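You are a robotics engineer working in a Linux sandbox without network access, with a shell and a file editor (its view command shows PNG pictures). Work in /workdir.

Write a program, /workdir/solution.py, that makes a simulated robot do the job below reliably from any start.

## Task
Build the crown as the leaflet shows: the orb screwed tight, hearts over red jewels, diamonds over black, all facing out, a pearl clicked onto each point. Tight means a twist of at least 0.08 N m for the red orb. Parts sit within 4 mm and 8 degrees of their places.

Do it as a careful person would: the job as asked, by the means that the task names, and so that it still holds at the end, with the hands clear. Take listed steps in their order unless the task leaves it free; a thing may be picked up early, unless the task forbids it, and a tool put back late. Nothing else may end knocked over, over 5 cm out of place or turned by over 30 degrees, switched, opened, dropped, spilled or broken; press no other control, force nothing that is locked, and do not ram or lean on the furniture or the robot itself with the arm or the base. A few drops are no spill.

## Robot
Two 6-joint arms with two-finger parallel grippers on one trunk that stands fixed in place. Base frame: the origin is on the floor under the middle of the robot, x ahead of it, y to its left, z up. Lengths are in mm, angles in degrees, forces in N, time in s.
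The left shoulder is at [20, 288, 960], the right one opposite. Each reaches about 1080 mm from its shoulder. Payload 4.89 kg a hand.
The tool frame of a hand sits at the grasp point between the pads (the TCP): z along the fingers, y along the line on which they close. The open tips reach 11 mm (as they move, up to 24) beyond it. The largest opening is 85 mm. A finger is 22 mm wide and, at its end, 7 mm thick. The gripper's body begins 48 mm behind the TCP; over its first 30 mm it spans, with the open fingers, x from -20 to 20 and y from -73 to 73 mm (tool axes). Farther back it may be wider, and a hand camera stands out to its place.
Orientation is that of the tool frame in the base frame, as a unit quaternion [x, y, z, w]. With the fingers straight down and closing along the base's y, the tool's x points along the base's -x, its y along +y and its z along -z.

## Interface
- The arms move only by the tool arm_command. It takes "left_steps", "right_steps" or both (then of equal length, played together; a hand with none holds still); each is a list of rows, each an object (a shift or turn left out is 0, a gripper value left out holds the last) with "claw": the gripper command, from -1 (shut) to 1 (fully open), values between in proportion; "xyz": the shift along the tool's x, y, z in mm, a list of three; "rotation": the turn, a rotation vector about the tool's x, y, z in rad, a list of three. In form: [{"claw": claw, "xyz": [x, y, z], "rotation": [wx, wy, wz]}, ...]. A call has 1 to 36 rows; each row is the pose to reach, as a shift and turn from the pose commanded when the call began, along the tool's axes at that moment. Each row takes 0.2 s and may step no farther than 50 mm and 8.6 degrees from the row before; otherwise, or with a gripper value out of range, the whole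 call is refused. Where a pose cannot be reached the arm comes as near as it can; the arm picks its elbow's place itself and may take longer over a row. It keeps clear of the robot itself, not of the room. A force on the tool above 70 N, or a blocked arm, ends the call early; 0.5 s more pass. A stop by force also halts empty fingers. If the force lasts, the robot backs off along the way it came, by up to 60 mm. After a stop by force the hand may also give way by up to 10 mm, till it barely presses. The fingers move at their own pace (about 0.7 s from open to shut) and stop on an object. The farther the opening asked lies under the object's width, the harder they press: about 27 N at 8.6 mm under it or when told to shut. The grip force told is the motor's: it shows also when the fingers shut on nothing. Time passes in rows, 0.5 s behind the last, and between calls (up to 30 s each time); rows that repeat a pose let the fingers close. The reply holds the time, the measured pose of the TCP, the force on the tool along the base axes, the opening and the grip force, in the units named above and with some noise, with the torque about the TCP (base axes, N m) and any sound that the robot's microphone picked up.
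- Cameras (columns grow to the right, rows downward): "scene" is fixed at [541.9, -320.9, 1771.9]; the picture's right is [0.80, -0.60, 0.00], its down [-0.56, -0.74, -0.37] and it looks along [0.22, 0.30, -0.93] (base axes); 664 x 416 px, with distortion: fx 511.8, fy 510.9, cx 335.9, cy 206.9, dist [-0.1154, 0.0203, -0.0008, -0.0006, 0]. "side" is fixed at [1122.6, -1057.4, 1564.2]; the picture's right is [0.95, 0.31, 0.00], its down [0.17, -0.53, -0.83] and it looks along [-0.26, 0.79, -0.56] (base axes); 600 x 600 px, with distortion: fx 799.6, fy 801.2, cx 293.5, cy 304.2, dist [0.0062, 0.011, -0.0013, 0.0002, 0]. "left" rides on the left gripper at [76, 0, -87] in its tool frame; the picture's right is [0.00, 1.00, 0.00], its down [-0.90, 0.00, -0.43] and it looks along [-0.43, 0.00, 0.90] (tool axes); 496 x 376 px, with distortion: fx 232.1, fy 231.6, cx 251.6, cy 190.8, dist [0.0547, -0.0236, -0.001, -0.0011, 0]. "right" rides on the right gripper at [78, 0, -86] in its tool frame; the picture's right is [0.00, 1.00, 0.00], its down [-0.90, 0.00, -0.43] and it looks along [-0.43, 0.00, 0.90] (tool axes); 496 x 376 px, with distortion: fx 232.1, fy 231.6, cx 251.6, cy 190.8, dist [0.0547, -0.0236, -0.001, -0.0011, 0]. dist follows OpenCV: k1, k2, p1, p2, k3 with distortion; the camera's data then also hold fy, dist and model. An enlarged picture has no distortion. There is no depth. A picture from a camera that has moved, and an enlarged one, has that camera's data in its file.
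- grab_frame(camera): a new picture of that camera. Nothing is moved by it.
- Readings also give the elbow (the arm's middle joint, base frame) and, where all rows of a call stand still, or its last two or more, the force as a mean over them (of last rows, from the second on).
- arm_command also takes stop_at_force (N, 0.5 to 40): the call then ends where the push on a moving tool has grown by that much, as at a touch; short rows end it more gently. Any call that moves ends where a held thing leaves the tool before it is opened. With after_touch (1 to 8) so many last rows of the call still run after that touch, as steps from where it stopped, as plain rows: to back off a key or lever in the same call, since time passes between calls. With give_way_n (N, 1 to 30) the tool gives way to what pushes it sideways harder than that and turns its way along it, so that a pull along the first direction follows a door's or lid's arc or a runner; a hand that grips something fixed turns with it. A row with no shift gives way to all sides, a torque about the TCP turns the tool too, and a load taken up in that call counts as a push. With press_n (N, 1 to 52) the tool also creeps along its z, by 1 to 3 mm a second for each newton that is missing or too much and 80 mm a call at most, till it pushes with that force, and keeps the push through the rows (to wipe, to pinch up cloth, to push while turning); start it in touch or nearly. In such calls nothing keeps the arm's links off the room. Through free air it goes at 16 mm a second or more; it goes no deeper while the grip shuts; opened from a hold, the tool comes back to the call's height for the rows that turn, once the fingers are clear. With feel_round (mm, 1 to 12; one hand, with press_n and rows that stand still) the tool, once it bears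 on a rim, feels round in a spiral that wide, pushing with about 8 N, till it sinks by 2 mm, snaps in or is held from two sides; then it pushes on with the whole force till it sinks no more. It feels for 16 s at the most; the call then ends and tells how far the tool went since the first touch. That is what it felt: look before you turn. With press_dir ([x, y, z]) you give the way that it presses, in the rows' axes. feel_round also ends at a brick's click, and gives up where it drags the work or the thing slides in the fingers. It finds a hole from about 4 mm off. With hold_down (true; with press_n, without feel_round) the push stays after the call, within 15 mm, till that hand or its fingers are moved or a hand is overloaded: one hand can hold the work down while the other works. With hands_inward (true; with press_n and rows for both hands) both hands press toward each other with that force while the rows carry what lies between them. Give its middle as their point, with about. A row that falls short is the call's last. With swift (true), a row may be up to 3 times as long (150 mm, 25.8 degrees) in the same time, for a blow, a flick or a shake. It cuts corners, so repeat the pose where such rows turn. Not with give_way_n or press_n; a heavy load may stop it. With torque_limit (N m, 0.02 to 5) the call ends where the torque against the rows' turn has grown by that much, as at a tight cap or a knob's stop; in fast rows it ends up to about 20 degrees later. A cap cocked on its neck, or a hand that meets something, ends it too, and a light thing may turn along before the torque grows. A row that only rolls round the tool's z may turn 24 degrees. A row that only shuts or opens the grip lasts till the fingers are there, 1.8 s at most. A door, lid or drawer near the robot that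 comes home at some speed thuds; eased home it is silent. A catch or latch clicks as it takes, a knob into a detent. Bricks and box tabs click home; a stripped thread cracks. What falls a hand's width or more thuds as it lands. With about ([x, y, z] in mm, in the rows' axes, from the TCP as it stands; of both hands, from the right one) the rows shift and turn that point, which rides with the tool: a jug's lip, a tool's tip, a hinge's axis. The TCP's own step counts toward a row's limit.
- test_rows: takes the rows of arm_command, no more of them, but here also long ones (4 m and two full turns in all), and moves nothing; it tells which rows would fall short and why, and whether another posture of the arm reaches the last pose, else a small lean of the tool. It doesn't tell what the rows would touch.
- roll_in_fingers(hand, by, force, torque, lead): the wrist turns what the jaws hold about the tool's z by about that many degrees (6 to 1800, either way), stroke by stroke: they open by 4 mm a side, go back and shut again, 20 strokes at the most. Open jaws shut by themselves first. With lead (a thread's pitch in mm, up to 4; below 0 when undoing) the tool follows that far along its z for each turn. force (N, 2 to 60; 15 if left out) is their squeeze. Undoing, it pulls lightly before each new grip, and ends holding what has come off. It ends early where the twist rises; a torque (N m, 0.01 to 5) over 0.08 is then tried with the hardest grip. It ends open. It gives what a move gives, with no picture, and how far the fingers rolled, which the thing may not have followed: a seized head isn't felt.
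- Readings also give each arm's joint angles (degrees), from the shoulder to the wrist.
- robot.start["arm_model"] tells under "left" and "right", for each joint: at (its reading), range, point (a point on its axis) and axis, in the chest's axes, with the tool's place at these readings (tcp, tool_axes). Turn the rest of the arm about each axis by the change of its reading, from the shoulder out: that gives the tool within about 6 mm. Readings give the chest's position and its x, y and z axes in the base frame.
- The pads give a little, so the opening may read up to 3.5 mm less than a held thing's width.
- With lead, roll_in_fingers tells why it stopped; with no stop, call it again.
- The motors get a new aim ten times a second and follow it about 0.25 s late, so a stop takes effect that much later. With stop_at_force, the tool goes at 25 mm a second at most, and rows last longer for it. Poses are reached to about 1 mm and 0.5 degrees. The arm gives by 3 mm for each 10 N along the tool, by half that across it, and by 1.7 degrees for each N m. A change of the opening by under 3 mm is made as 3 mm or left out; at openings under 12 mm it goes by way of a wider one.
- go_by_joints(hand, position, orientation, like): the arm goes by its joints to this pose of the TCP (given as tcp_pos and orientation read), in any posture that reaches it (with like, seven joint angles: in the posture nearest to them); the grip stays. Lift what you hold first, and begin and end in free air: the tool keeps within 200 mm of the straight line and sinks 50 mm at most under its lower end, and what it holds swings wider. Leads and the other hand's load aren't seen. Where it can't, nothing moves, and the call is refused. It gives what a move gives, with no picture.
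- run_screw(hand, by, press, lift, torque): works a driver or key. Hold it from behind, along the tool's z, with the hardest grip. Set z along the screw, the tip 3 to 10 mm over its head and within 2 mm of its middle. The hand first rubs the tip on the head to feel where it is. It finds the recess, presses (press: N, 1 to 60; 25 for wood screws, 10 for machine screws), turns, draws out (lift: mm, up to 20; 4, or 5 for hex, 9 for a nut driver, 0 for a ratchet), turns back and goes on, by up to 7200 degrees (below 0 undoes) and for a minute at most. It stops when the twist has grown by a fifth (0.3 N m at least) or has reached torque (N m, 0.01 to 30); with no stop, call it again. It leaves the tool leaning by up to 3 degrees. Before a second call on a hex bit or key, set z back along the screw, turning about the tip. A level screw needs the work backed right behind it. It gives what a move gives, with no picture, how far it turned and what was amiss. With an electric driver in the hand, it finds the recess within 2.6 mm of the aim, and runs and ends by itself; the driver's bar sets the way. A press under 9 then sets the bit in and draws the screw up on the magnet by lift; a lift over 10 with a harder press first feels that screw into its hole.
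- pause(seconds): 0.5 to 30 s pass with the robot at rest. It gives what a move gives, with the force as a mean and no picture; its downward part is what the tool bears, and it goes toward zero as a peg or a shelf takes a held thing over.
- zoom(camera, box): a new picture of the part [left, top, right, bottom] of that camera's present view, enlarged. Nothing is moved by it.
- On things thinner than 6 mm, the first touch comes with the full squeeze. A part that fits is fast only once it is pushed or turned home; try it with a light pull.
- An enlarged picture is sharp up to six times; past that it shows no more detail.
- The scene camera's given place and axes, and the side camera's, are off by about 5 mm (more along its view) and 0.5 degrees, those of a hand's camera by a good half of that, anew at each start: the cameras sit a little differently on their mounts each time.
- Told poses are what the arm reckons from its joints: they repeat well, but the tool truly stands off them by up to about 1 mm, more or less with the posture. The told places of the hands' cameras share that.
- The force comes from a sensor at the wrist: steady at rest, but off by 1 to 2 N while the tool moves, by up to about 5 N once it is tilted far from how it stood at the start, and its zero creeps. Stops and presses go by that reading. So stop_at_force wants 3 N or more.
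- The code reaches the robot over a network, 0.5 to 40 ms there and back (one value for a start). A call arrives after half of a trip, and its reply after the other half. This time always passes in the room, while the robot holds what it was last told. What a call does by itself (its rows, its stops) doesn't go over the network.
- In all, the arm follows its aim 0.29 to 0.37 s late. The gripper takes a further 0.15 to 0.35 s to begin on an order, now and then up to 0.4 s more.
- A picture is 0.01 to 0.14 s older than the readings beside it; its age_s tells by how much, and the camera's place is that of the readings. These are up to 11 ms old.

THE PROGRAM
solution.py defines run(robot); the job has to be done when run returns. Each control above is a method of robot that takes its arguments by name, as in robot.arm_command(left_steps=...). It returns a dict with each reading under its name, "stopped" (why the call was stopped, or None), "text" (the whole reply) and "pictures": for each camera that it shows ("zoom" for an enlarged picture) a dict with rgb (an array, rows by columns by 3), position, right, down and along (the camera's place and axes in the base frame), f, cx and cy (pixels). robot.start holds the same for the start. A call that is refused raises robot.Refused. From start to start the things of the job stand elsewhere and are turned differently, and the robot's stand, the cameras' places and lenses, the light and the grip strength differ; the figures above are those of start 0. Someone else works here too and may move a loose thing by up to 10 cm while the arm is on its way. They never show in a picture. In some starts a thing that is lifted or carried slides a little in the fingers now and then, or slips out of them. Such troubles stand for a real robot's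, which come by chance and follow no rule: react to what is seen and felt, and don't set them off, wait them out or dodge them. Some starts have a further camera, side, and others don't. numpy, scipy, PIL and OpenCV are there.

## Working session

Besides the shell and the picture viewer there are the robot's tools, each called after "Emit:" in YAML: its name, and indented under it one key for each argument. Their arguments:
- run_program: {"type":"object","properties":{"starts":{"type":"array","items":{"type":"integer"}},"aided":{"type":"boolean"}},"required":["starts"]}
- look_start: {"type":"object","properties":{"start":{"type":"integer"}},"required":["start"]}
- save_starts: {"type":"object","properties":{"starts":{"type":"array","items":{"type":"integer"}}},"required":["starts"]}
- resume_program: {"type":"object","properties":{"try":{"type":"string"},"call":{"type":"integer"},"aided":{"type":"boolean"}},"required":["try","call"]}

Start 0 reads:
t: 0.0
left_tcp_pos: [544.6, 131.7, 1096.2]
left_orientation: [0.0, 1.0, 0.0, -0.001]
left_force: [0.0, 0.0, 0.0]
left_wrist_torque: [0.0, 0.0, 0.0]
left_width: 85.1
left_grasp_force: 0.0
left_joint angles: [17.0, 7.9, 0.0, 88.4, 96.2, 90.0, 17.0]
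left_elbow: [114.1, 396.1, 1380.9]
right_tcp_pos: [587.9, -354.5, 1027.1]
right_orientation: [-0.002, 1.0, 0.001, -0.001]
right_force: [0.0, 0.0, 0.0]
right_wrist_torque: [0.0, 0.0, 0.0]
right_width: 85.1
right_grasp_force: 0.0
right_joint angles: [-7.6, 5.4, 0.0, 101.5, 106.8, 89.9, -7.7]
right_elbow: [100.9, -418.0, 1383.0]
chest position: [0.1, 0.0, 960.0]
chest axes: [[1.0, 0.0002, 0.0], [-0.0002, 1.0, 0.0], [0.0, 0.0, 1.0]]
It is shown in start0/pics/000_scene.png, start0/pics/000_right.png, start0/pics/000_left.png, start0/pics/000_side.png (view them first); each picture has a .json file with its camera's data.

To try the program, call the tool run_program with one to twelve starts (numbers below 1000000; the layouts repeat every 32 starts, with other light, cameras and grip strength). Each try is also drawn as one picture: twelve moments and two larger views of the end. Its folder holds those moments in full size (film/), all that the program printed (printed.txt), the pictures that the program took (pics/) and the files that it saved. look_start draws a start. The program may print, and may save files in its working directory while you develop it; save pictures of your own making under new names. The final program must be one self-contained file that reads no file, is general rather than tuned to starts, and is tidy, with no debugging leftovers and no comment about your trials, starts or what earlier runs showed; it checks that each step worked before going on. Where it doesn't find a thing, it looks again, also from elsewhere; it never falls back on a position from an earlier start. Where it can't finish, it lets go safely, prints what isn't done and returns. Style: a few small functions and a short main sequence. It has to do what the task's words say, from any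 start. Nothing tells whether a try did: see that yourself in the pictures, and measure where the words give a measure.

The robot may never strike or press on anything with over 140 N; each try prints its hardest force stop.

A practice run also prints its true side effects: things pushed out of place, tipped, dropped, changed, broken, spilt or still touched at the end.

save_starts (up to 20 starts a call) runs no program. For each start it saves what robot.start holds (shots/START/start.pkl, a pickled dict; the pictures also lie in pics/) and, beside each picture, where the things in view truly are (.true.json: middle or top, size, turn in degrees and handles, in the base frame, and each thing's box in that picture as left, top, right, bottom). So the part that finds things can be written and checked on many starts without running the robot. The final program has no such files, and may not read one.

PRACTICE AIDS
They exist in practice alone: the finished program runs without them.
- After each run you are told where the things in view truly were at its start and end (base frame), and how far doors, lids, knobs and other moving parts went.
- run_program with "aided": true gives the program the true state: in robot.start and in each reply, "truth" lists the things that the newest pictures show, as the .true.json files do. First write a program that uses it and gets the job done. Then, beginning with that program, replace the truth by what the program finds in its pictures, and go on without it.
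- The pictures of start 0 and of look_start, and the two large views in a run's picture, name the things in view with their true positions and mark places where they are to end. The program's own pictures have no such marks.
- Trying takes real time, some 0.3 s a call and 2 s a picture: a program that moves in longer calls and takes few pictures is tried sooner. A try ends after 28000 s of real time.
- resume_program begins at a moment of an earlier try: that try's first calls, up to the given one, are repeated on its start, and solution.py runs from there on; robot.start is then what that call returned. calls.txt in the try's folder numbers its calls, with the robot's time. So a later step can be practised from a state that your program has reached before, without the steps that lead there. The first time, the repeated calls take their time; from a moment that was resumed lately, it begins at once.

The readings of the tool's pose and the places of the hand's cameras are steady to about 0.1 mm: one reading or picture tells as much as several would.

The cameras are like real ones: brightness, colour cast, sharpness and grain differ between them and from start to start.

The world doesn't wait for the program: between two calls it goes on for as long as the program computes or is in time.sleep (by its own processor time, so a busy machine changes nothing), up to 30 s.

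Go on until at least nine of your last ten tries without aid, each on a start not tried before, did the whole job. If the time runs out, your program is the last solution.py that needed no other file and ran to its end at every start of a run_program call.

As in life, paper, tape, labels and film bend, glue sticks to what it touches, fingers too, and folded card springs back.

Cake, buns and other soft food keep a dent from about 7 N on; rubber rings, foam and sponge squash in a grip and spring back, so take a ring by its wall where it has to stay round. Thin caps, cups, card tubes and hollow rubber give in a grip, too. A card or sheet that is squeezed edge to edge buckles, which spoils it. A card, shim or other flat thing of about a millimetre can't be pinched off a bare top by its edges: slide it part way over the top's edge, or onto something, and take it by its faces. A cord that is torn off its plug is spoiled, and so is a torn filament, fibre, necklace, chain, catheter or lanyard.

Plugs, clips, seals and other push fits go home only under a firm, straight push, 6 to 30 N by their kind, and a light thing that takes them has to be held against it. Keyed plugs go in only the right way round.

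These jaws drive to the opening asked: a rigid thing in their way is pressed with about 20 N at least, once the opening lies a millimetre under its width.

```bash
cd /workdir; ls -laR . | head -50; cat start0/pics/*.json; nproc; free -g; python3 -c "import cv2, numpy, scipy; print(cv2.__version__, numpy.__version__, scipy.__version__)"
```

```text
.:
total 16
drwxr-xr-x  4 agent agent 4096 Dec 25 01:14 .
drwxr-xr-x 22 root  root  4096 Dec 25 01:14 ..
drwxr-xr-x  2 agent agent 4096 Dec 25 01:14 pics
drwxr-xr-x  3 agent agent 4096 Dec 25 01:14 start0

./pics:
total 8
drwxr-xr-x 2 agent agent 4096 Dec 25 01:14 .
drwxr-xr-x 4 agent agent 4096 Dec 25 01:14 ..

./start0:
total 12
drwxr-xr-x 3 agent agent 4096 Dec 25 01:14 .
drwxr-xr-x 4 agent agent 4096 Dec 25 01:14 ..
drwxr-xr-x 2 agent agent 4096 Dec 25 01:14 pics

./start0/pics:
total 1364
drwxr-xr-x 2 agent agent   4096 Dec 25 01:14 .
drwxr-xr-x 3 agent agent   4096 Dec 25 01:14 ..
-rw-r--r-- 1 agent agent    270 Jan  1  1970 000_left.json
-rw-r--r-- 1 agent agent 294649 Jan  1  1970 000_left.png
-rw-r--r-- 1 agent agent    273 Jan  1  1970 000_right.json
-rw-r--r-- 1 agent agent 262975 Jan  1  1970 000_right.png
-rw-r--r-- 1 agent agent    277 Jan  1  1970 000_scene.json
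-rw-r--r-- 1 agent agent 378046 Jan  1  1970 000_scene.png
-rw-r--r-- 1 agent agent    274 Jan  1  1970 000_side.json
-rw-r--r-- 1 agent agent 429102 Jan  1  1970 000_side.png
{"position": [469.0, 132.6, 1183.2], "right": [0.0004, 1.0, -0.0], "down": [0.9042, -0.0003, 0.4272], "along": [0.4272, -0.0002, -0.9042], "f": 232.1, "cx": 251.6, "cy": 190.8, "fy": 231.6, "dist": [0.0547, -0.0236, -0.001, -0.0011, 0], "model": "radial", "age_s": 0.08}{"position": [509.0, -355.2, 1112.3], "right": [-0.0027, 1.0, 0.0019], "down": [0.9046, 0.0016, 0.4263], "along": [0.4263, 0.0028, -0.9046], "f": 232.1, "cx": 251.6, "cy": 190.8, "fy": 231.6, "dist": [0.0547, -0.0236, -0.001, -0.0011, 0], "model": "radial", "age_s": 0.084}{"position": [541.9, -320.9, 1771.9], "right": [0.7987, -0.6017, 0.0], "down": [-0.5582, -0.7409, -0.3735], "along": [0.2248, 0.2983, -0.9276], "f": 511.8, "cx": 335.9, "cy": 206.9, "fy": 510.9, "dist": [-0.1154, 0.0203, -0.0008, -0.0006, 0], "model": "radial", "age_s": 0.104}{"position": [1122.6, -1057.4, 1564.2], "right": [0.9518, 0.3067, 0.0], "down": [0.1702, -0.5283, -0.8318], "along": [-0.2551, 0.7917, -0.555], "f": 799.6, "cx": 293.5, "cy": 304.2, "fy": 801.2, "dist": [0.0062, 0.011, -0.0013, 0.0002, 0], "model": "radial", "age_s": 0.092}2
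               total        used        free      shared  buff/cache   available
Mem:               3           0           3           0           0           3
Swap:              0           0           0
4.12.0 2.3.5 1.16.1
```

View /workdir/start0/pics/000_scene.png

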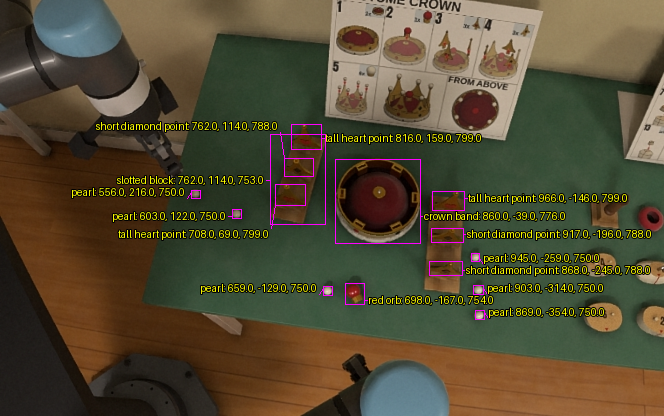

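View /workdir/start0/pics/000_right.png

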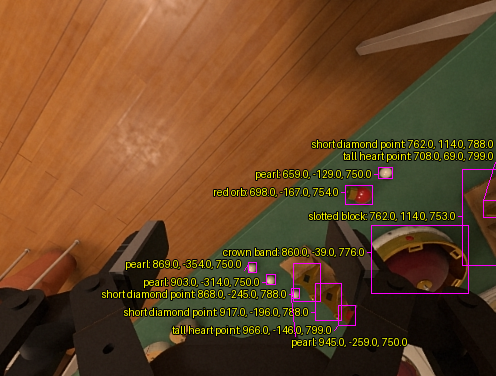

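View /workdir/start0/pics/000_left.png

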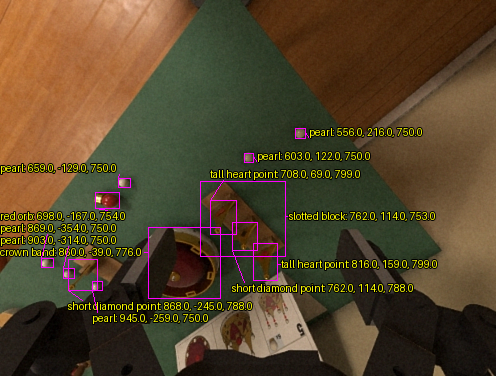

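View /workdir/start0/pics/000_side.png

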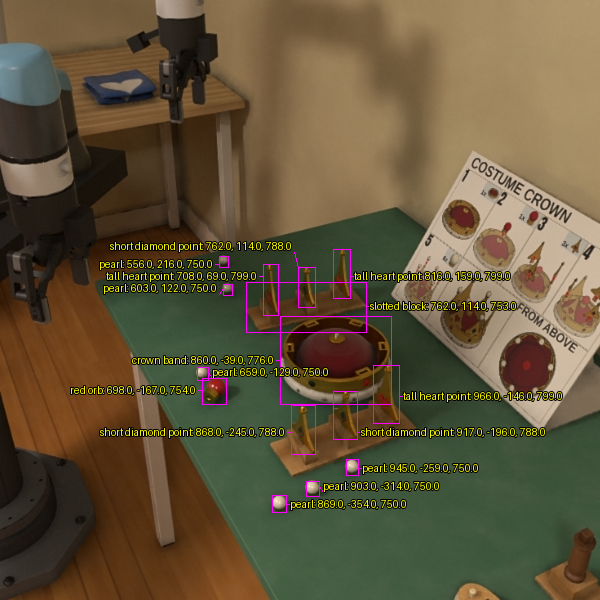

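Emit:
save_starts:
  starts: [0,1,2,3,4,5,6,7,8,9,10,11,12,13,14,15]

```text
shots/0: start.pkl, pics/000_scene.true.json, pics/000_right.true.json, pics/000_left.true.json, pics/000_side.true.json
shots/1: start.pkl, pics/000_scene.true.json, pics/000_right.true.json, pics/000_left.true.json, pics/000_side.true.json
shots/2: start.pkl, pics/000_scene.true.json, pics/000_right.true.json, pics/000_left.true.json, pics/000_side.true.json
shots/3: start.pkl, pics/000_scene.true.json, pics/000_right.true.json, pics/000_left.true.json, pics/000_side.true.json
shots/4: start.pkl, pics/000_scene.true.json, pics/000_right.true.json, pics/000_left.true.json, pics/000_side.true.json
shots/5: start.pkl, pics/000_scene.true.json, pics/000_right.true.json, pics/000_left.true.json, pics/000_side.true.json
shots/6: start.pkl, pics/000_scene.true.json, pics/000_right.true.json, pics/000_left.true.json, pics/000_side.true.json
shots/7: start.pkl, pics/000_scene.true.json, pics/000_right.true.json, pics/000_left.true.json, pics/000_side.true.json
shots/8: start.pkl, pics/000_scene.true.json, pics/000_right.true.json, pics/000_left.true.json, pics/000_side.true.json
shots/9: start.pkl, pics/000_scene.true.json, pics/000_right.true.json, pics/000_left.true.json, pics/000_side.true.json
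shots/10: start.pkl, pics/000_scene.true.json, pics/000_right.true.json, pics/000_left.true.json, pics/000_side.true.json
shots/11: start.pkl, pics/000_scene.true.json, pics/000_right.true.json, pics/000_left.true.json, pics/000_side.true.json
shots/12: start.pkl, pics/000_scene.true.json, pics/000_right.true.json, pics/000_left.true.json, pics/000_side.true.json
shots/13: start.pkl, pics/000_scene.true.json, pics/000_right.true.json, pics/000_left.true.json, pics/000_side.true.json
shots/14: start.pkl, pics/000_scene.true.json, pics/000_right.true.json, pics/000_left.true.json, pics/000_side.true.json
shots/15: start.pkl, pics/000_scene.true.json, pics/000_right.true.json, pics/000_left.true.json, pics/000_side.true.json
```

```bash
cd /workdir; ls shots/0/pics; cat shots/0/pics/000_scene.true.json; echo; python3 -c "
import pickle
d=pickle.load(open('shots/0/start.pkl','rb'))
for k,v in d.items():
    if k=='pictures':
        for c,p in v.items(): print(c,{a:(b.shape if hasattr(b,'shape') and b.ndim>1 else b) for a,b in p.items()})
    else: print(k,repr(v))
"
```

```text
000_left.json
000_left.png
000_left.true.json
000_right.json
000_right.png
000_right.true.json
000_scene.json
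000_scene.png
000_scene.true.json
000_side.json
000_side.png
000_side.true.json
{"time_s": 0.0, "things": [{"name": "crown band", "centre": [860.0, -39.0, 776.0], "size": [182.0, 182.0, 73.0], "yaw": 49.0, "tilt": 0, "foot_top_z": [740.0, 813.0], "box": [335, 159, 420, 243]}, {"name": "tall heart point", "centre": [708.0, 69.0, 799.0], "size": [66.0, 11.0, 105.0], "yaw": -50.0, "tilt": 0, "foot_top_z": [747.0, 852.0], "box": [275, 184, 305, 205]}, {"name": "short diamond point", "centre": [868.0, -245.0, 788.0], "size": [66.0, 11.0, 83.0], "yaw": -45.0, "tilt": 0, "foot_top_z": [747.0, 830.0], "box": [429, 261, 462, 275]}, {"name": "tall heart point", "centre": [816.0, 159.0, 799.0], "size": [66.0, 11.0, 105.0], "yaw": -50.0, "tilt": 0, "foot_top_z": [747.0, 852.0], "box": [291, 124, 321, 149]}, {"name": "short diamond point", "centre": [762.0, 114.0, 788.0], "size": [66.0, 11.0, 83.0], "yaw": -50.0, "tilt": 0, "foot_top_z": [747.0, 830.0], "box": [284, 158, 313, 176]}, {"name": "tall heart point", "centre": [966.0, -146.0, 799.0], "size": [66.0, 11.0, 105.0], "yaw": -45.0, "tilt": 0, "foot_top_z": [747.0, 852.0], "box": [432, 191, 464, 210]}, {"name": "short diamond point", "centre": [917.0, -196.0, 788.0], "size": [66.0, 11.0, 83.0], "yaw": -45.0, "tilt": 0, "foot_top_z": [747.0, 830.0], "box": [431, 228, 463, 242]}, {"name": "pearl", "centre": [556.0, 216.0, 750.0], "size": [18.0, 18.0, 20.0], "yaw": -114.0, "tilt": 0, "foot_top_z": [740.0, 760.0], "box": [191, 190, 200, 198]}, {"name": "pearl", "centre": [903.0, -314.0, 750.0], "size": [18.0, 18.0, 20.0], "yaw": 83.0, "tilt": 0, "foot_top_z": [740.0, 760.0], "box": [473, 285, 483, 294]}, {"name": "pearl", "centre": [603.0, 122.0, 750.0], "size": [18.0, 18.0, 20.0], "yaw": -49.0, "tilt": 0, "foot_top_z": [740.0, 760.0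], "box": [232, 209, 241, 218]}, {"name": "pearl", "centre": [945.0, -259.0, 750.0], "size": [18.0, 18.0, 20.0], "yaw": -121.0, "tilt": 0, "foot_top_z": [740.0, 760.0], "box": [471, 253, 479, 261]}, {"name": "pearl", "centre": [659.0, -129.0, 750.0], "size": [18.0, 18.0, 20.0], "yaw": -48.0, "tilt": 0, "foot_top_z": [740.0, 760.0], "box": [323, 286, 332, 295]}, {"name": "pearl", "centre": [869.0, -354.0, 750.0], "size": [18.0, 18.0, 20.0], "yaw": 3.0, "tilt": 0, "foot_top_z": [740.0, 760.0], "box": [475, 310, 484, 319]}, {"name": "red orb", "centre": [698.0, -167.0, 754.0], "size": [30.0, 30.0, 38.0], "yaw": -100.0, "tilt": 83, "foot_top_z": [737.0, 772.0], "box": [345, 283, 364, 304]}, {"name": "slotted block", "centre": [762.0, 114.0, 753.0], "size": [72.0, 210.0, 27.0], "yaw": -50.0, "tilt": 0, "foot_top_z": [740.0, 767.0], "box": [270, 134, 325, 224]}]}
stopped None
text 't: 0.0\nleft_tcp_pos: [544.6, 131.7, 1096.2]\nleft_orientation: [0.0, 1.0, 0.0, -0.001]\nleft_force: [0.0, 0.0, 0.0]\nleft_wrist_torque: [0.0, 0.0, 0.0]\nleft_width: 85.1\nleft_grasp_force: 0.0\nleft_joint angles: [17.0, 7.9, 0.0, 88.4, 96.2, 90.0, 17.0]\nleft_elbow: [114.1, 396.1, 1380.9]\nright_tcp_pos: [587.9, -354.5, 1027.1]\nright_orientation: [-0.002, 1.0, 0.001, -0.001]\nright_force: [0.0, 0.0, 0.0]\nright_wrist_torque: [0.0, 0.0, 0.0]\nright_width: 85.1\nright_grasp_force: 0.0\nright_joint angles: [-7.6, 5.4, 0.0, 101.5, 106.8, 89.9, -7.7]\nright_elbow: [100.9, -418.0, 1383.0]\nchest position: [0.1, 0.0, 960.0]\nchest axes: [[1.0, 0.0002, 0.0], [-0.0002, 1.0, 0.0], [0.0, 0.0, 1.0]]'
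t 0.0
left_tcp_pos [544.6, 131.7, 1096.2]
left_orientation [0.0, 1.0, 0.0, -0.001]
left_force [0.0, 0.0, 0.0]
left_wrist_torque [0.0, 0.0, 0.0]
left_width 85.1
left_grasp_force 0.0
left_joint angles [17.0, 7.9, 0.0, 88.4, 96.2, 90.0, 17.0]
left_elbow [114.1, 396.1, 1380.9]
right_tcp_pos [587.9, -354.5, 1027.1]
right_orientation [-0.002, 1.0, 0.001, -0.001]
right_force [0.0, 0.0, 0.0]
right_wrist_torque [0.0, 0.0, 0.0]
right_width 85.1
right_grasp_force 0.0
right_joint angles [-7.6, 5.4, 0.0, 101.5, 106.8, 89.9, -7.7]
right_elbow [100.9, -418.0, 1383.0]
chest position [0.1, 0.0, 960.0]
chest axes [[1.0, 0.0002, 0.0], [-0.0002, 1.0, 0.0], [0.0, 0.0, 1.0]]
scene {'position': array([ 541.9, -320.9, 1771.9]), 'right': array([ 0.7987, -0.6017,  0.    ]), 'down': array([-0.5582, -0.7409, -0.3735]), 'along': array([ 0.2248,  0.2983, -0.9276]), 'f': 511.8, 'cx': 335.9, 'cy': 206.9, 'fy': 510.9, 'dist': array([-0.1154,  0.0203, -0.0008, -0.0006,  0.    ]), 'model': 'radial', 'age_s': 0.104, 'rgb': (416, 664, 3)}
right {'position': array([ 509. , -355.2, 1112.3]), 'right': array([-0.0027,  1.    ,  0.0019]), 'down': array([0.9046, 0.0016, 0.4263]), 'along': array([ 0.4263,  0.0028, -0.9046]), 'f': 232.1, 'cx': 251.6, 'cy': 190.8, 'fy': 231.6, 'dist': array([ 0.0547, -0.0236, -0.001 , -0.0011,  0.    ]), 'model': 'radial', 'age_s': 0.084, 'rgb': (376, 496, 3)}
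left {'position': array([ 469. ,  132.6, 1183.2]), 'right': array([ 4.e-04,  1.e+00, -0.e+00]), 'down': array([ 9.042e-01, -3.000e-04,  4.272e-01]), 'along': array([ 4.272e-01, -2.000e-04, -9.042e-01]), 'f': 232.1, 'cx': 251.6, 'cy': 190.8, 'fy': 231.6, 'dist': array([ 0.0547, -0.0236, -0.001 , -0.0011,  0.    ]), 'model': 'radial', 'age_s': 0.08, 'rgb': (376, 496, 3)}
side {'position': array([ 1122.6, -1057.4,  1564.2]), 'right': array([0.9518, 0.3067, 0.    ]), 'down': array([ 0.1702, -0.5283, -0.8318]), 'along': array([-0.2551,  0.7917, -0.555 ]), 'f': 799.6, 'cx': 293.5, 'cy': 304.2, 'fy': 801.2, 'dist': array([ 0.0062,  0.011 , -0.0013,  0.0002,  0.    ]), 'model': 'radial', 'age_s': 0.092, 'rgb': (600, 600, 3)}
arm_model {'left': {'at': [17.01, 7.9, 0.0, 88.37, 96.21, 89.98, 16.97], 'range': [[-170.0, 170.0], [-95.0, 112.0], [0.0, 0.0], [2.0, 164.0], [-66.0, 273.0], [-170.0, 170.0], [-175.0, 175.0]], 'point': [[60.0, 420.0, 0.0], [19.6, 288.0, 0.0], [19.6, 288.0, 0.0], [113.8, 396.2, 421.0], [486.4, 282.2, 378.1], [449.2, 160.8, 378.1], [544.7, 131.5, 278.0]], 'axis': [[0.0, 0.0, -1.0], [0.2926, 0.9562, 0.0], [0.0, 0.0, 0.0], [0.2926, 0.9562, 0.0], [-0.2926, -0.9562, 0.0], [0.9562, -0.2926, -0.0011], [0.0012, 0.0001, 1.0]], 'slides': [False, False, False, False, False, False, False], 'tcp': [544.6, 131.5, 136.0], 'tool_axes': [[-1.0, 0.0007, 0.0012], [0.0007, 1.0, -0.0001], [-0.0012, -0.0001, -1.0]]}, 'right': {'at': [-7.57, 5.43, 0.0, 101.47, 106.75, 89.92, -7.72], 'range': [[-170.0, 170.0], [-95.0, 112.0], [0.0, 0.0], [2.0, 164.0], [-66.0, 273.0], [-170.0, 170.0], [-175.0, 175.0]], 'point': [[60.0, -420.0, 0.0], [78.2, -283.2, 0.0], [78.2, -283.2, 0.0], [100.8, -418.4, 423.1], [472.6, -467.8, 309.2], [489.3, -341.9, 309.2], [588.2, -354.9, 208.9]], 'axis': [[0.0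, 0.0, 1.0], [0.1317, 0.9913, 0.0], [0.0, 0.0, 0.0], [0.1317, 0.9913, 0.0], [-0.1317, -0.9913, 0.0], [-0.9913, 0.1317, 0.0025], [-0.0023, 0.0018, -1.0]], 'slides': [False, False, False, False, False, False, False], 'tcp': [587.9, -354.6, 66.9], 'tool_axes': [[-1.0, -0.0027, 0.0023], [-0.0027, 1.0, 0.0018], [-0.0023, 0.0018, -1.0]]}}
```

Emit:
save_starts:
  starts: [16,17,18,19,20,21,22,23,24,25,26,27,28,29,30,31]

```text
shots/16: start.pkl, pics/000_scene.true.json, pics/000_right.true.json, pics/000_left.true.json, pics/000_side.true.json
shots/17: start.pkl, pics/000_scene.true.json, pics/000_right.true.json, pics/000_left.true.json, pics/000_side.true.json
shots/18: start.pkl, pics/000_scene.true.json, pics/000_right.true.json, pics/000_left.true.json, pics/000_side.true.json
shots/19: start.pkl, pics/000_scene.true.json, pics/000_right.true.json, pics/000_left.true.json, pics/000_side.true.json
shots/20: start.pkl, pics/000_scene.true.json, pics/000_right.true.json, pics/000_left.true.json, pics/000_side.true.json
shots/21: start.pkl, pics/000_scene.true.json, pics/000_right.true.json, pics/000_left.true.json, pics/000_side.true.json
shots/22: start.pkl, pics/000_scene.true.json, pics/000_right.true.json, pics/000_left.true.json, pics/000_side.true.json
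shots/23: start.pkl, pics/000_scene.true.json, pics/000_right.true.json, pics/000_left.true.json, pics/000_side.true.json
shots/24: start.pkl, pics/000_scene.true.json, pics/000_right.true.json, pics/000_left.true.json, pics/000_side.true.json
shots/25: start.pkl, pics/000_scene.true.json, pics/000_right.true.json, pics/000_left.true.json, pics/000_side.true.json
shots/26: start.pkl, pics/000_scene.true.json, pics/000_right.true.json, pics/000_left.true.json, pics/000_side.true.json
shots/27: start.pkl, pics/000_scene.true.json, pics/000_right.true.json, pics/000_left.true.json, pics/000_side.true.json
shots/28: start.pkl, pics/000_scene.true.json, pics/000_right.true.json, pics/000_left.true.json, pics/000_side.true.json
shots/29: start.pkl, pics/000_scene.true.json, pics/000_right.true.json, pics/000_left.true.json, pics/000_side.true.json
shots/30: start.pkl, pics/000_scene.true.json, pics/000_right.true.json, pics/000_left.true.json, pics/000_side.true.json
shots/31: start.pkl, pics/000_scene.true.json, pics/000_right.true.json, pics/000_left.true.json, pics/000_side.true.json
```

```bash
cd /workdir; mkdir -p v; cat > mont.py <<'E'
import sys,numpy as np
from PIL import Image, ImageDraw
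def mont(files,out,cols=3,scale=1.0,labels=None):
    ims=[Image.open(f).convert('RGB') if isinstance(f,str) else Image.fromarray(f) for f in files]
    ims=[i.resize((int(i.width*scale),int(i.height*scale)),Image.LANCZOS) for i in ims]
    w=max(i.width for i in ims);h=max(i.height for i in ims)
    rows=(len(ims)+cols-1)//cols
    M=Image.new('RGB',(w*cols,h*rows))
    d=ImageDraw.Draw(M)
    for k,i in enumerate(ims):
        M.paste(i,(k%cols*w,k//cols*h))
        t=labels[k] if labels else (files[k][-30:] if isinstance(files[k],str) else str(k))
        d.text((k%cols*w+3,k//cols*h+3),t,fill=(255,255,0))
    M.save(out)
if __name__=='__main__':
    mont(sys.argv[4:],sys.argv[1],int(sys.argv[2]),float(sys.argv[3]))
E
python3 mont.py v/a.png 3 1 $(for i in 0 1 2 3 4 5 6 7 8 9 10 11; do echo shots/$i/pics/000_scene.png; done)
python3 mont.py v/b.png 3 1 $(for i in 12 13 14 15 16 17 18 19 20 21 22 23; do echo shots/$i/pics/000_scene.png; done)
python3 - <<'E'
import json,pickle,glob
for s in range(32):
    d=pickle.load(open(f'shots/{s}/start.pkl','rb'))
    th={}
    for f in glob.glob(f'shots/{s}/pics/*.true.json'):
        for t in json.load(open(f))['things']:
            th[(t['name'],tuple(t['centre']))]=t
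    print('==',s,d['left_tcp_pos'],d['right_tcp_pos'],d['chest position'],d['pictures']['scene']['position'],d['pictures']['scene']['rgb'].shape,d['pictures']['left']['rgb'].shape)
    for k in sorted(th):
        t=th[k]
        if s<6 or t['name'] in('crown band','red orb') or 'orb' in t['name']: print('   ',t['name'],t['centre'],t['size'],t['yaw'],t['tilt'],t['foot_top_z'])
E
```

```text
== 0 [544.6, 131.7, 1096.2] [587.9, -354.5, 1027.1] [0.1, 0.0, 960.0] [ 541.9 -320.9 1771.9] (416, 664, 3) (376, 496, 3)
    crown band [860.0, -39.0, 776.0] [182.0, 182.0, 73.0] 49.0 0 [740.0, 813.0]
    pearl [556.0, 216.0, 750.0] [18.0, 18.0, 20.0] -114.0 0 [740.0, 760.0]
    pearl [603.0, 122.0, 750.0] [18.0, 18.0, 20.0] -49.0 0 [740.0, 760.0]
    pearl [659.0, -129.0, 750.0] [18.0, 18.0, 20.0] -48.0 0 [740.0, 760.0]
    pearl [869.0, -354.0, 750.0] [18.0, 18.0, 20.0] 3.0 0 [740.0, 760.0]
    pearl [903.0, -314.0, 750.0] [18.0, 18.0, 20.0] 83.0 0 [740.0, 760.0]
    pearl [945.0, -259.0, 750.0] [18.0, 18.0, 20.0] -121.0 0 [740.0, 760.0]
    red orb [698.0, -167.0, 754.0] [30.0, 30.0, 38.0] -100.0 83 [737.0, 772.0]
    short diamond point [762.0, 114.0, 788.0] [66.0, 11.0, 83.0] -50.0 0 [747.0, 830.0]
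    short diamond point [868.0, -245.0, 788.0] [66.0, 11.0, 83.0] -45.0 0 [747.0, 830.0]
    short diamond point [917.0, -196.0, 788.0] [66.0, 11.0, 83.0] -45.0 0 [747.0, 830.0]
    slotted block [762.0, 114.0, 753.0] [72.0, 210.0, 27.0] -50.0 0 [740.0, 767.0]
    tall heart point [708.0, 69.0, 799.0] [66.0, 11.0, 105.0] -50.0 0 [747.0, 852.0]
    tall heart point [816.0, 159.0, 799.0] [66.0, 11.0, 105.0] -50.0 0 [747.0, 852.0]
    tall heart point [966.0, -146.0, 799.0] [66.0, 11.0, 105.0] -45.0 0 [747.0, 852.0]
== 1 [536.2, 163.4, 1072.4] [609.9, -311.7, 1021.7] [-0.0, -0.1, 959.9] [ 572.3 -249.8 1805. ] (416, 664, 3) (376, 496, 3)
    crown band [796.0, -54.0, 776.0] [182.0, 182.0, 73.0] 123.0 0 [740.0, 813.0]
    pearl [698.0, 240.0, 750.0] [18.0, 18.0, 20.0] 62.0 0 [740.0, 760.0]
    pearl [727.0, -349.0, 750.0] [18.0, 18.0, 20.0] -100.0 0 [740.0, 760.0]
    pearl [808.0, -481.0, 750.0] [18.0, 18.0, 20.0] -83.0 0 [740.0, 760.0]
    pearl [863.0, -370.0, 750.0] [18.0, 18.0, 20.0] 79.0 0 [740.0, 760.0]
    pearl [929.0, 269.0, 750.0] [18.0, 18.0, 20.0] -126.0 0 [740.0, 760.0]
    pearl [951.0, 78.0, 750.0] [18.0, 18.0, 20.0] -118.0 0 [740.0, 760.0]
    red orb [752.0, 218.0, 754.0] [30.0, 30.0, 38.0] -178.0 83 [737.0, 771.0]
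    rib section [688.0, -571.0, 754.0] [76.0, 58.0, 29.0] -82.0 0 [740.0, 769.0]
    short diamond point [755.0, -276.0, 788.0] [66.0, 11.0, 83.0] -86.0 0 [747.0, 830.0]
    short diamond point [818.0, 140.0, 788.0] [66.0, 11.0, 83.0] -90.0 0 [747.0, 830.0]
    short diamond point [825.0, -271.0, 788.0] [66.0, 11.0, 83.0] -86.0 0 [747.0, 830.0]
    slotted block [825.0, -271.0, 753.0] [72.0, 210.0, 27.0] -86.0 0 [740.0, 767.0]
    tall heart point [748.0, 140.0, 799.0] [66.0, 11.0, 105.0] -90.0 0 [747.0, 852.0]
    tall heart point [888.0, 140.0, 799.0] [66.0, 11.0, 105.0] -90.0 0 [747.0, 852.0]
    tall heart point [895.0, -266.0, 799.0] [66.0, 11.0, 105.0] -86.0 0 [747.0, 852.0]
== 2 [532.5, 174.7, 1069.4] [558.4, -247.0, 1016.8] [-0.0, -0.1, 960.0] [ 635.5   29.4 1735.8] (416, 664, 3) (376, 496, 3)
    crown band [809.0, -77.0, 776.0] [182.0, 182.0, 73.0] -178.0 0 [740.0, 813.0]
    pearl [655.0, -194.0, 750.0] [18.0, 18.0, 20.0] 20.0 0 [740.0, 760.0]
    pearl [656.0, -131.0, 750.0] [18.0, 18.0, 20.0] 144.0 0 [740.0, 760.0]
    pearl [785.0, -310.0, 750.0] [18.0, 18.0, 20.0] 34.0 0 [740.0, 760.0]
    pearl [809.0, 71.0, 750.0] [18.0, 18.0, 20.0] 77.0 0 [740.0, 760.0]
    pearl [1009.0, 191.0, 750.0] [18.0, 18.0, 20.0] -159.0 0 [740.0, 760.0]
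    pearl [1036.0, 9.0, 750.0] [18.0, 18.0, 20.0] 51.0 0 [740.0, 760.0]
    red orb [668.0, 4.0, 754.0] [30.0, 30.0, 38.0] 151.0 83 [737.0, 771.0]
    short diamond point [746.0, -244.0, 788.0] [66.0, 11.0, 83.0] -91.0 0 [747.0, 830.0]
    short diamond point [816.0, -245.0, 788.0] [66.0, 11.0, 83.0] -91.0 0 [747.0, 830.0]
    short diamond point [820.0, 174.0, 788.0] [66.0, 11.0, 83.0] -69.0 0 [747.0, 830.0]
    slotted block [816.0, -245.0, 753.0] [72.0, 210.0, 27.0] -91.0 0 [740.0, 767.0]
    slotted block [820.0, 174.0, 753.0] [72.0, 210.0, 27.0] -69.0 0 [740.0, 767.0]
    tall heart point [755.0, 149.0, 799.0] [66.0, 11.0, 105.0] -69.0 0 [747.0, 852.0]
    tall heart point [886.0, -246.0, 799.0] [66.0, 11.0, 105.0] -91.0 0 [747.0, 852.0]
    tall heart point [886.0, 199.0, 799.0] [66.0, 11.0, 105.0] -69.0 0 [747.0, 852.0]
== 3 [518.0, 213.9, 1099.0] [632.5, -273.5, 1058.5] [0.1, 0.1, 960.0] [ 570.5  136.1 1789.1] (416, 664, 3) (376, 496, 3)
    crown band [734.0, 4.0, 776.0] [182.0, 182.0, 73.0] 162.0 0 [740.0, 813.0]
    pearl [650.0, 233.0, 750.0] [18.0, 18.0, 20.0] -12.0 0 [740.0, 760.0]
    pearl [665.0, -331.0, 750.0] [18.0, 18.0, 20.0] 151.0 0 [740.0, 760.0]
    pearl [751.0, 384.0, 750.0] [18.0, 18.0, 20.0] 17.0 0 [740.0, 760.0]
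    pearl [812.0, -364.0, 750.0] [18.0, 18.0, 20.0] 85.0 0 [740.0, 760.0]
    pearl [848.0, 336.0, 750.0] [18.0, 18.0, 20.0] 122.0 0 [740.0, 760.0]
    pearl [899.0, 44.0, 750.0] [18.0, 18.0, 20.0] -33.0 0 [740.0, 760.0]
    red orb [951.0, -294.0, 754.0] [30.0, 30.0, 38.0] 20.0 83 [737.0, 771.0]
    rib section [688.0, -521.0, 754.0] [76.0, 58.0, 29.0] -82.0 0 [740.0, 769.0]
    short diamond point [708.0, -166.0, 788.0] [66.0, 11.0, 83.0] -97.0 0 [747.0, 830.0]
    short diamond point [777.0, -175.0, 788.0] [66.0, 11.0, 83.0] -97.0 0 [747.0, 830.0]
    short diamond point [799.0, 206.0, 788.0] [66.0, 11.0, 83.0] -86.0 0 [747.0, 830.0]
    slotted block [777.0, -175.0, 753.0] [72.0, 210.0, 27.0] -97.0 0 [740.0, 767.0]
    tall heart point [729.0, 201.0, 799.0] [66.0, 11.0, 105.0] -86.0 0 [747.0, 852.0]
    tall heart point [847.0, -184.0, 799.0] [66.0, 11.0, 105.0] -97.0 0 [747.0, 852.0]
    tall heart point [869.0, 210.0, 799.0] [66.0, 11.0, 105.0] -86.0 0 [747.0, 852.0]
== 4 [689.9, 263.2, 1046.4] [653.4, -338.0, 1038.7] [-0.1, -0.0, 960.0] [ 751.1   98.9 1798.5] (416, 664, 3) (376, 496, 3)
    crown band [857.0, -76.0, 776.0] [182.0, 182.0, 73.0] 2.0 0 [740.0, 813.0]
    pearl [717.0, 248.0, 750.0] [18.0, 18.0, 20.0] -135.0 0 [740.0, 760.0]
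    pearl [864.0, -338.0, 750.0] [18.0, 18.0, 20.0] 110.0 0 [740.0, 760.0]
    pearl [936.0, 233.0, 750.0] [18.0, 18.0, 20.0] 16.0 0 [740.0, 760.0]
    pearl [968.0, -436.0, 750.0] [18.0, 18.0, 20.0] 148.0 0 [740.0, 760.0]
    pearl [984.0, -358.0, 750.0] [18.0, 18.0, 20.0] -122.0 0 [740.0, 760.0]
    pearl [1073.0, 242.0, 750.0] [18.0, 18.0, 20.0] -150.0 0 [740.0, 760.0]
    red orb [778.0, -417.0, 754.0] [30.0, 30.0, 38.0] -20.0 83 [737.0, 771.0]
    short diamond point [798.0, -240.0, 788.0] [66.0, 11.0, 83.0] -90.0 0 [747.0, 830.0]
    short diamond point [832.0, 162.0, 788.0] [66.0, 11.0, 83.0] -94.0 0 [747.0, 830.0]
    short diamond point [868.0, -240.0, 788.0] [66.0, 11.0, 83.0] -90.0 0 [747.0, 830.0]
    slotted block [832.0, 162.0, 753.0] [72.0, 210.0, 27.0] -94.0 0 [740.0, 767.0]
    slotted block [868.0, -240.0, 753.0] [72.0, 210.0, 27.0] -90.0 0 [740.0, 767.0]
    tall heart point [762.0, 167.0, 799.0] [66.0, 11.0, 105.0] -94.0 0 [747.0, 852.0]
    tall heart point [902.0, 158.0, 799.0] [66.0, 11.0, 105.0] -94.0 0 [747.0, 852.0]
    tall heart point [938.0, -240.0, 799.0] [66.0, 11.0, 105.0] -90.0 0 [747.0, 852.0]
== 5 [545.4, 128.5, 1050.2] [627.0, -301.5, 1053.3] [0.0, -0.0, 960.2] [ 467.5 -197.9 1784.1] (416, 664, 3) (376, 496, 3)
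    crown band [769.0, -62.0, 776.0] [182.0, 182.0, 73.0] -33.0 0 [740.0, 813.0]
    leaflet [920.0, 178.0, 873.0] [420.0, 193.0, 265.0] -47.0 0 [740.0, 1005.0]
    pearl [372.0, 47.0, 750.0] [18.0, 18.0, 20.0] 140.0 0 [740.0, 760.0]
    pearl [468.0, -22.0, 750.0] [18.0, 18.0, 20.0] 170.0 0 [740.0, 760.0]
    pearl [546.0, 127.0, 750.0] [18.0, 18.0, 20.0] 69.0 0 [740.0, 760.0]
    pearl [547.0, -215.0, 750.0] [18.0, 18.0, 20.0] 135.0 0 [740.0, 760.0]
    pearl [803.0, -238.0, 750.0] [18.0, 18.0, 20.0] -26.0 0 [740.0, 760.0]
    pearl [1068.0, -321.0, 750.0] [18.0, 18.0, 20.0] 30.0 0 [740.0, 760.0]
    red orb [558.0, -94.0, 754.0] [30.0, 30.0, 38.0] 175.0 83 [737.0, 771.0]
    short diamond point [637.0, 77.0, 788.0] [66.0, 11.0, 83.0] -33.0 0 [747.0, 830.0]
    short diamond point [881.0, -228.0, 788.0] [66.0, 11.0, 83.0] -44.0 0 [747.0, 830.0]
    short diamond point [930.0, -178.0, 788.0] [66.0, 11.0, 83.0] -44.0 0 [747.0, 830.0]
    slotted block [637.0, 77.0, 753.0] [72.0, 210.0, 27.0] -33.0 0 [740.0, 767.0]
    tall heart point [599.0, 19.0, 799.0] [66.0, 11.0, 105.0] -33.0 0 [747.0, 852.0]
    tall heart point [675.0, 136.0, 799.0] [66.0, 11.0, 105.0] -33.0 0 [747.0, 852.0]
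    tall heart point [979.0, -128.0, 799.0] [66.0, 11.0, 105.0] -44.0 0 [747.0, 852.0]
== 6 [506.0, 240.7, 1106.1] [530.2, -182.5, 1006.9] [-0.0, 0.0, 960.1] [ 541.1 -131.5 1836. ] (416, 664, 3) (376, 496, 3)
    crown band [868.0, 30.0, 776.0] [182.0, 182.0, 73.0] -98.0 0 [740.0, 813.0]
    red orb [875.0, -105.0, 754.0] [30.0, 30.0, 38.0] 0.0 83 [737.0, 771.0]
== 7 [605.9, 157.1, 1035.4] [686.3, -373.4, 1006.7] [0.1, -0.0, 960.1] [ 4.7650e+02 -1.4000e+00  1.7118e+03] (416, 664, 3) (376, 496, 3)
    crown band [783.0, -73.0, 776.0] [182.0, 182.0, 73.0] 71.0 0 [740.0, 813.0]
    red orb [664.0, 206.0, 754.0] [30.0, 30.0, 38.0] 29.0 83 [737.0, 772.0]
== 8 [523.6, 199.4, 1093.1] [650.9, -261.5, 1071.0] [0.0, -0.0, 959.9] [ 467.9  -11.3 1776.4] (416, 664, 3) (376, 496, 3)
    crown band [819.0, 54.0, 776.0] [182.0, 182.0, 73.0] -7.0 0 [740.0, 813.0]
    red orb [641.0, 4.0, 754.0] [30.0, 30.0, 38.0] -146.0 83 [737.0, 772.0]
== 9 [563.6, 329.7, 1081.9] [661.4, -234.7, 1005.5] [-0.0, 0.2, 960.0] [ 665.1  108.3 1775. ] (416, 664, 3) (376, 496, 3)
    crown band [913.0, 133.0, 776.0] [182.0, 182.0, 73.0] 175.0 0 [740.0, 813.0]
    red orb [718.0, 113.0, 754.0] [30.0, 30.0, 38.0] -89.0 83 [737.0, 772.0]
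== 10 [709.3, 349.7, 1002.3] [536.0, -257.1, 1028.6] [-0.1, -0.0, 960.0] [ 480.7  170.8 1735. ] (416, 664, 3) (376, 496, 3)
    crown band [793.0, 13.0, 776.0] [182.0, 182.0, 73.0] 96.0 0 [740.0, 813.0]
    red orb [693.0, -236.0, 754.0] [30.0, 30.0, 38.0] 164.0 83 [737.0, 771.0]
== 11 [691.7, 296.8, 1038.6] [661.5, -381.1, 1050.6] [-0.1, -0.0, 960.1] [ 737.7   -7.7 1852.8] (416, 664, 3) (376, 496, 3)
    crown band [778.0, -95.0, 776.0] [182.0, 182.0, 73.0] 41.0 0 [740.0, 813.0]
    red orb [527.0, -100.0, 754.0] [30.0, 30.0, 38.0] 178.0 83 [737.0, 771.0]
== 12 [643.5, 363.9, 1100.2] [521.0, -205.8, 1034.6] [0.1, 0.0, 960.1] [ 702.    27.3 1808. ] (416, 664, 3) (376, 496, 3)
    crown band [763.0, 83.0, 776.0] [182.0, 182.0, 73.0] -3.0 0 [740.0, 813.0]
    red orb [932.0, 88.0, 754.0] [30.0, 30.0, 38.0] 19.0 83 [737.0, 771.0]
== 13 [667.3, 319.0, 1074.6] [641.7, -191.5, 1006.3] [0.0, 0.1, 960.0] [ 592.9  126.2 1814.2] (416, 664, 3) (376, 496, 3)
    crown band [865.0, 13.0, 776.0] [182.0, 182.0, 73.0] -78.0 0 [740.0, 813.0]
    red orb [638.0, 20.0, 754.0] [30.0, 30.0, 38.0] 113.0 83 [737.0, 771.0]
== 14 [647.2, 289.1, 1071.3] [624.4, -350.9, 1066.3] [-0.1, 0.0, 960.0] [ 536.    17.8 1754. ] (416, 664, 3) (376, 496, 3)
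    crown band [850.0, -140.0, 776.0] [182.0, 182.0, 73.0] 88.0 0 [740.0, 813.0]
    red orb [734.0, 133.0, 754.0] [30.0, 30.0, 38.0] 6.0 83 [737.0, 771.0]
== 15 [506.6, 237.8, 1083.6] [680.2, -393.3, 1042.3] [0.1, 0.0, 960.1] [ 501.3  -96.5 1790. ] (416, 664, 3) (376, 496, 3)
    crown band [898.0, -64.0, 776.0] [182.0, 182.0, 73.0] -86.0 0 [740.0, 813.0]
    red orb [851.0, -398.0, 754.0] [30.0, 30.0, 38.0] -122.0 83 [737.0, 771.0]
== 16 [542.1, 142.1, 1042.9] [533.4, -324.4, 1057.6] [-0.3, -0.2, 960.2] [ 508.  -137.6 1840.2] (416, 664, 3) (376, 496, 3)
    crown band [848.0, -95.0, 776.0] [182.0, 182.0, 73.0] 21.0 0 [740.0, 813.0]
    red orb [661.0, -135.0, 754.0] [30.0, 30.0, 38.0] -126.0 83 [737.0, 772.0]
== 17 [617.4, 321.7, 1065.6] [601.1, -212.7, 1068.5] [0.0, 0.1, 960.1] [ 585.7  150.8 1722.8] (416, 664, 3) (376, 496, 3)
    crown band [901.0, -23.0, 776.0] [182.0, 182.0, 73.0] 96.0 0 [740.0, 813.0]
    red orb [710.0, -26.0, 754.0] [30.0, 30.0, 38.0] -1.0 83 [737.0, 771.0]
== 18 [552.2, 347.0, 1032.6] [411.1, -581.8, 1142.6] [-0.0, 0.0, 959.8] [ 373.3   84.6 1911.4] (416, 664, 3) (376, 496, 3)
    crown band [788.0, 50.0, 776.0] [182.0, 182.0, 73.0] 154.0 0 [740.0, 813.0]
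    red orb [661.0, -111.0, 754.0] [30.0, 30.0, 38.0] 153.0 83 [737.0, 771.0]
== 19 [583.9, 267.5, 1105.5] [557.6, -213.7, 1023.2] [0.1, -0.2, 960.1] [ 658.3   88.6 1801. ] (416, 664, 3) (376, 496, 3)
    crown band [866.0, 32.0, 776.0] [182.0, 182.0, 73.0] -110.0 0 [740.0, 813.0]
    red orb [698.0, -195.0, 754.0] [30.0, 30.0, 38.0] -99.0 83 [737.0, 772.0]
== 20 [544.6, 133.7, 1027.3] [597.3, -363.6, 1041.5] [-0.0, -0.1, 960.0] [ 669.8 -275.1 1808. ] (416, 664, 3) (376, 496, 3)
    crown band [838.0, -50.0, 776.0] [182.0, 182.0, 73.0] 56.0 0 [740.0, 813.0]
    red orb [701.0, -245.0, 754.0] [30.0, 30.0, 38.0] -178.0 83 [737.0, 771.0]
== 21 [509.2, 234.1, 1082.5] [574.1, -243.4, 1002.4] [0.1, 0.0, 960.0] [ 451.6  -22.6 1785.9] (416, 664, 3) (376, 496, 3)
    crown band [808.0, 64.0, 776.0] [182.0, 182.0, 73.0] 6.0 0 [740.0, 813.0]
    red orb [854.0, -252.0, 754.0] [30.0, 30.0, 38.0] -27.0 83 [737.0, 771.0]
== 22 [594.1, 342.4, 1003.7] [510.6, -231.4, 1087.5] [0.1, 0.1, 960.1] [ 471.2   56.7 1788.4] (416, 664, 3) (376, 496, 3)
    crown band [839.0, 17.0, 776.0] [182.0, 182.0, 73.0] -180.0 0 [740.0, 813.0]
    red orb [728.0, -382.0, 754.0] [30.0, 30.0, 38.0] 29.0 83 [737.0, 771.0]
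== 23 [543.6, 246.7, 1097.4] [513.3, -224.7, 1100.6] [-0.1, 0.0, 960.0] [ 512.5 -247.2 1791.1] (416, 664, 3) (376, 496, 3)
    crown band [905.0, -17.0, 776.0] [182.0, 182.0, 73.0] -117.0 0 [740.0, 813.0]
    red orb [753.0, 325.0, 754.0] [30.0, 30.0, 38.0] -14.0 83 [737.0, 771.0]
== 24 [615.6, 232.4, 1081.3] [524.4, -197.0, 999.5] [-0.0, 0.1, 960.0] [ 419.3 -104.3 1754.8] (416, 664, 3) (376, 496, 3)
    crown band [783.0, 25.0, 776.0] [182.0, 182.0, 73.0] 170.0 0 [740.0, 813.0]
    red orb [630.0, -150.0, 754.0] [30.0, 30.0, 38.0] 84.0 83 [737.0, 772.0]
== 25 [645.3, 261.2, 1102.5] [586.7, -224.9, 1030.3] [0.1, -0.0, 960.1] [ 443.4   71.7 1745.7] (416, 664, 3) (376, 496, 3)
    crown band [791.0, -36.0, 776.0] [182.0, 182.0, 73.0] 180.0 0 [740.0, 813.0]
    red orb [627.0, -136.0, 754.0] [30.0, 30.0, 38.0] 117.0 83 [737.0, 771.0]
== 26 [570.6, 163.8, 1015.7] [523.8, -198.8, 1104.6] [0.0, -0.0, 959.9] [ 598.8  -21.1 1879.3] (416, 664, 3) (376, 496, 3)
    crown band [895.0, -8.0, 776.0] [182.0, 182.0, 73.0] -6.0 0 [740.0, 813.0]
    red orb [720.0, 65.0, 754.0] [30.0, 30.0, 38.0] -81.0 83 [737.0, 772.0]
== 27 [572.1, 193.9, 1008.4] [646.5, -312.8, 1024.0] [-0.1, -0.2, 960.2] [ 569.7 -279.4 1771.4] (416, 664, 3) (376, 496, 3)
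    crown band [821.0, -24.0, 776.0] [182.0, 182.0, 73.0] 7.0 0 [740.0, 813.0]
    red orb [652.0, -223.0, 754.0] [30.0, 30.0, 38.0] -17.0 83 [737.0, 771.0]
== 28 [679.1, 233.4, 1012.9] [592.3, -224.8, 1038.5] [0.0, 0.1, 960.0] [ 622.7  102.7 1749. ] (416, 664, 3) (376, 496, 3)
    crown band [923.0, -73.0, 776.0] [182.0, 182.0, 73.0] 10.0 0 [740.0, 813.0]
    red orb [863.0, -414.0, 754.0] [30.0, 30.0, 38.0] -129.0 83 [737.0, 771.0]
== 29 [583.6, 144.5, 1096.1] [504.3, -244.2, 1105.8] [0.1, -0.0, 959.8] [ 522.5   23.5 1842.7] (416, 664, 3) (376, 496, 3)
    crown band [838.0, -114.0, 776.0] [182.0, 182.0, 73.0] 113.0 0 [740.0, 813.0]
    red orb [683.0, -30.0, 754.0] [30.0, 30.0, 38.0] 87.0 83 [737.0, 772.0]
== 30 [548.3, 311.7, 1039.4] [639.2, -316.1, 1020.4] [0.1, -0.0, 960.0] [ 607.9   69.6 1840.4] (416, 664, 3) (376, 496, 3)
    crown band [882.0, 6.0, 776.0] [182.0, 182.0, 73.0] -57.0 0 [740.0, 813.0]
    red orb [904.0, -179.0, 754.0] [30.0, 30.0, 38.0] -115.0 83 [737.0, 771.0]
== 31 [661.8, 452.2, 1043.7] [548.0, -116.2, 1094.0] [-0.0, -0.1, 960.1] [ 605.3  170.3 1749.2] (416, 664, 3) (376, 496, 3)
    crown band [876.0, 81.0, 776.0] [182.0, 182.0, 73.0] -2.0 0 [740.0, 813.0]
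    red orb [838.0, -149.0, 754.0] [30.0, 30.0, 38.0] 105.0 83 [737.0, 771.0]
```

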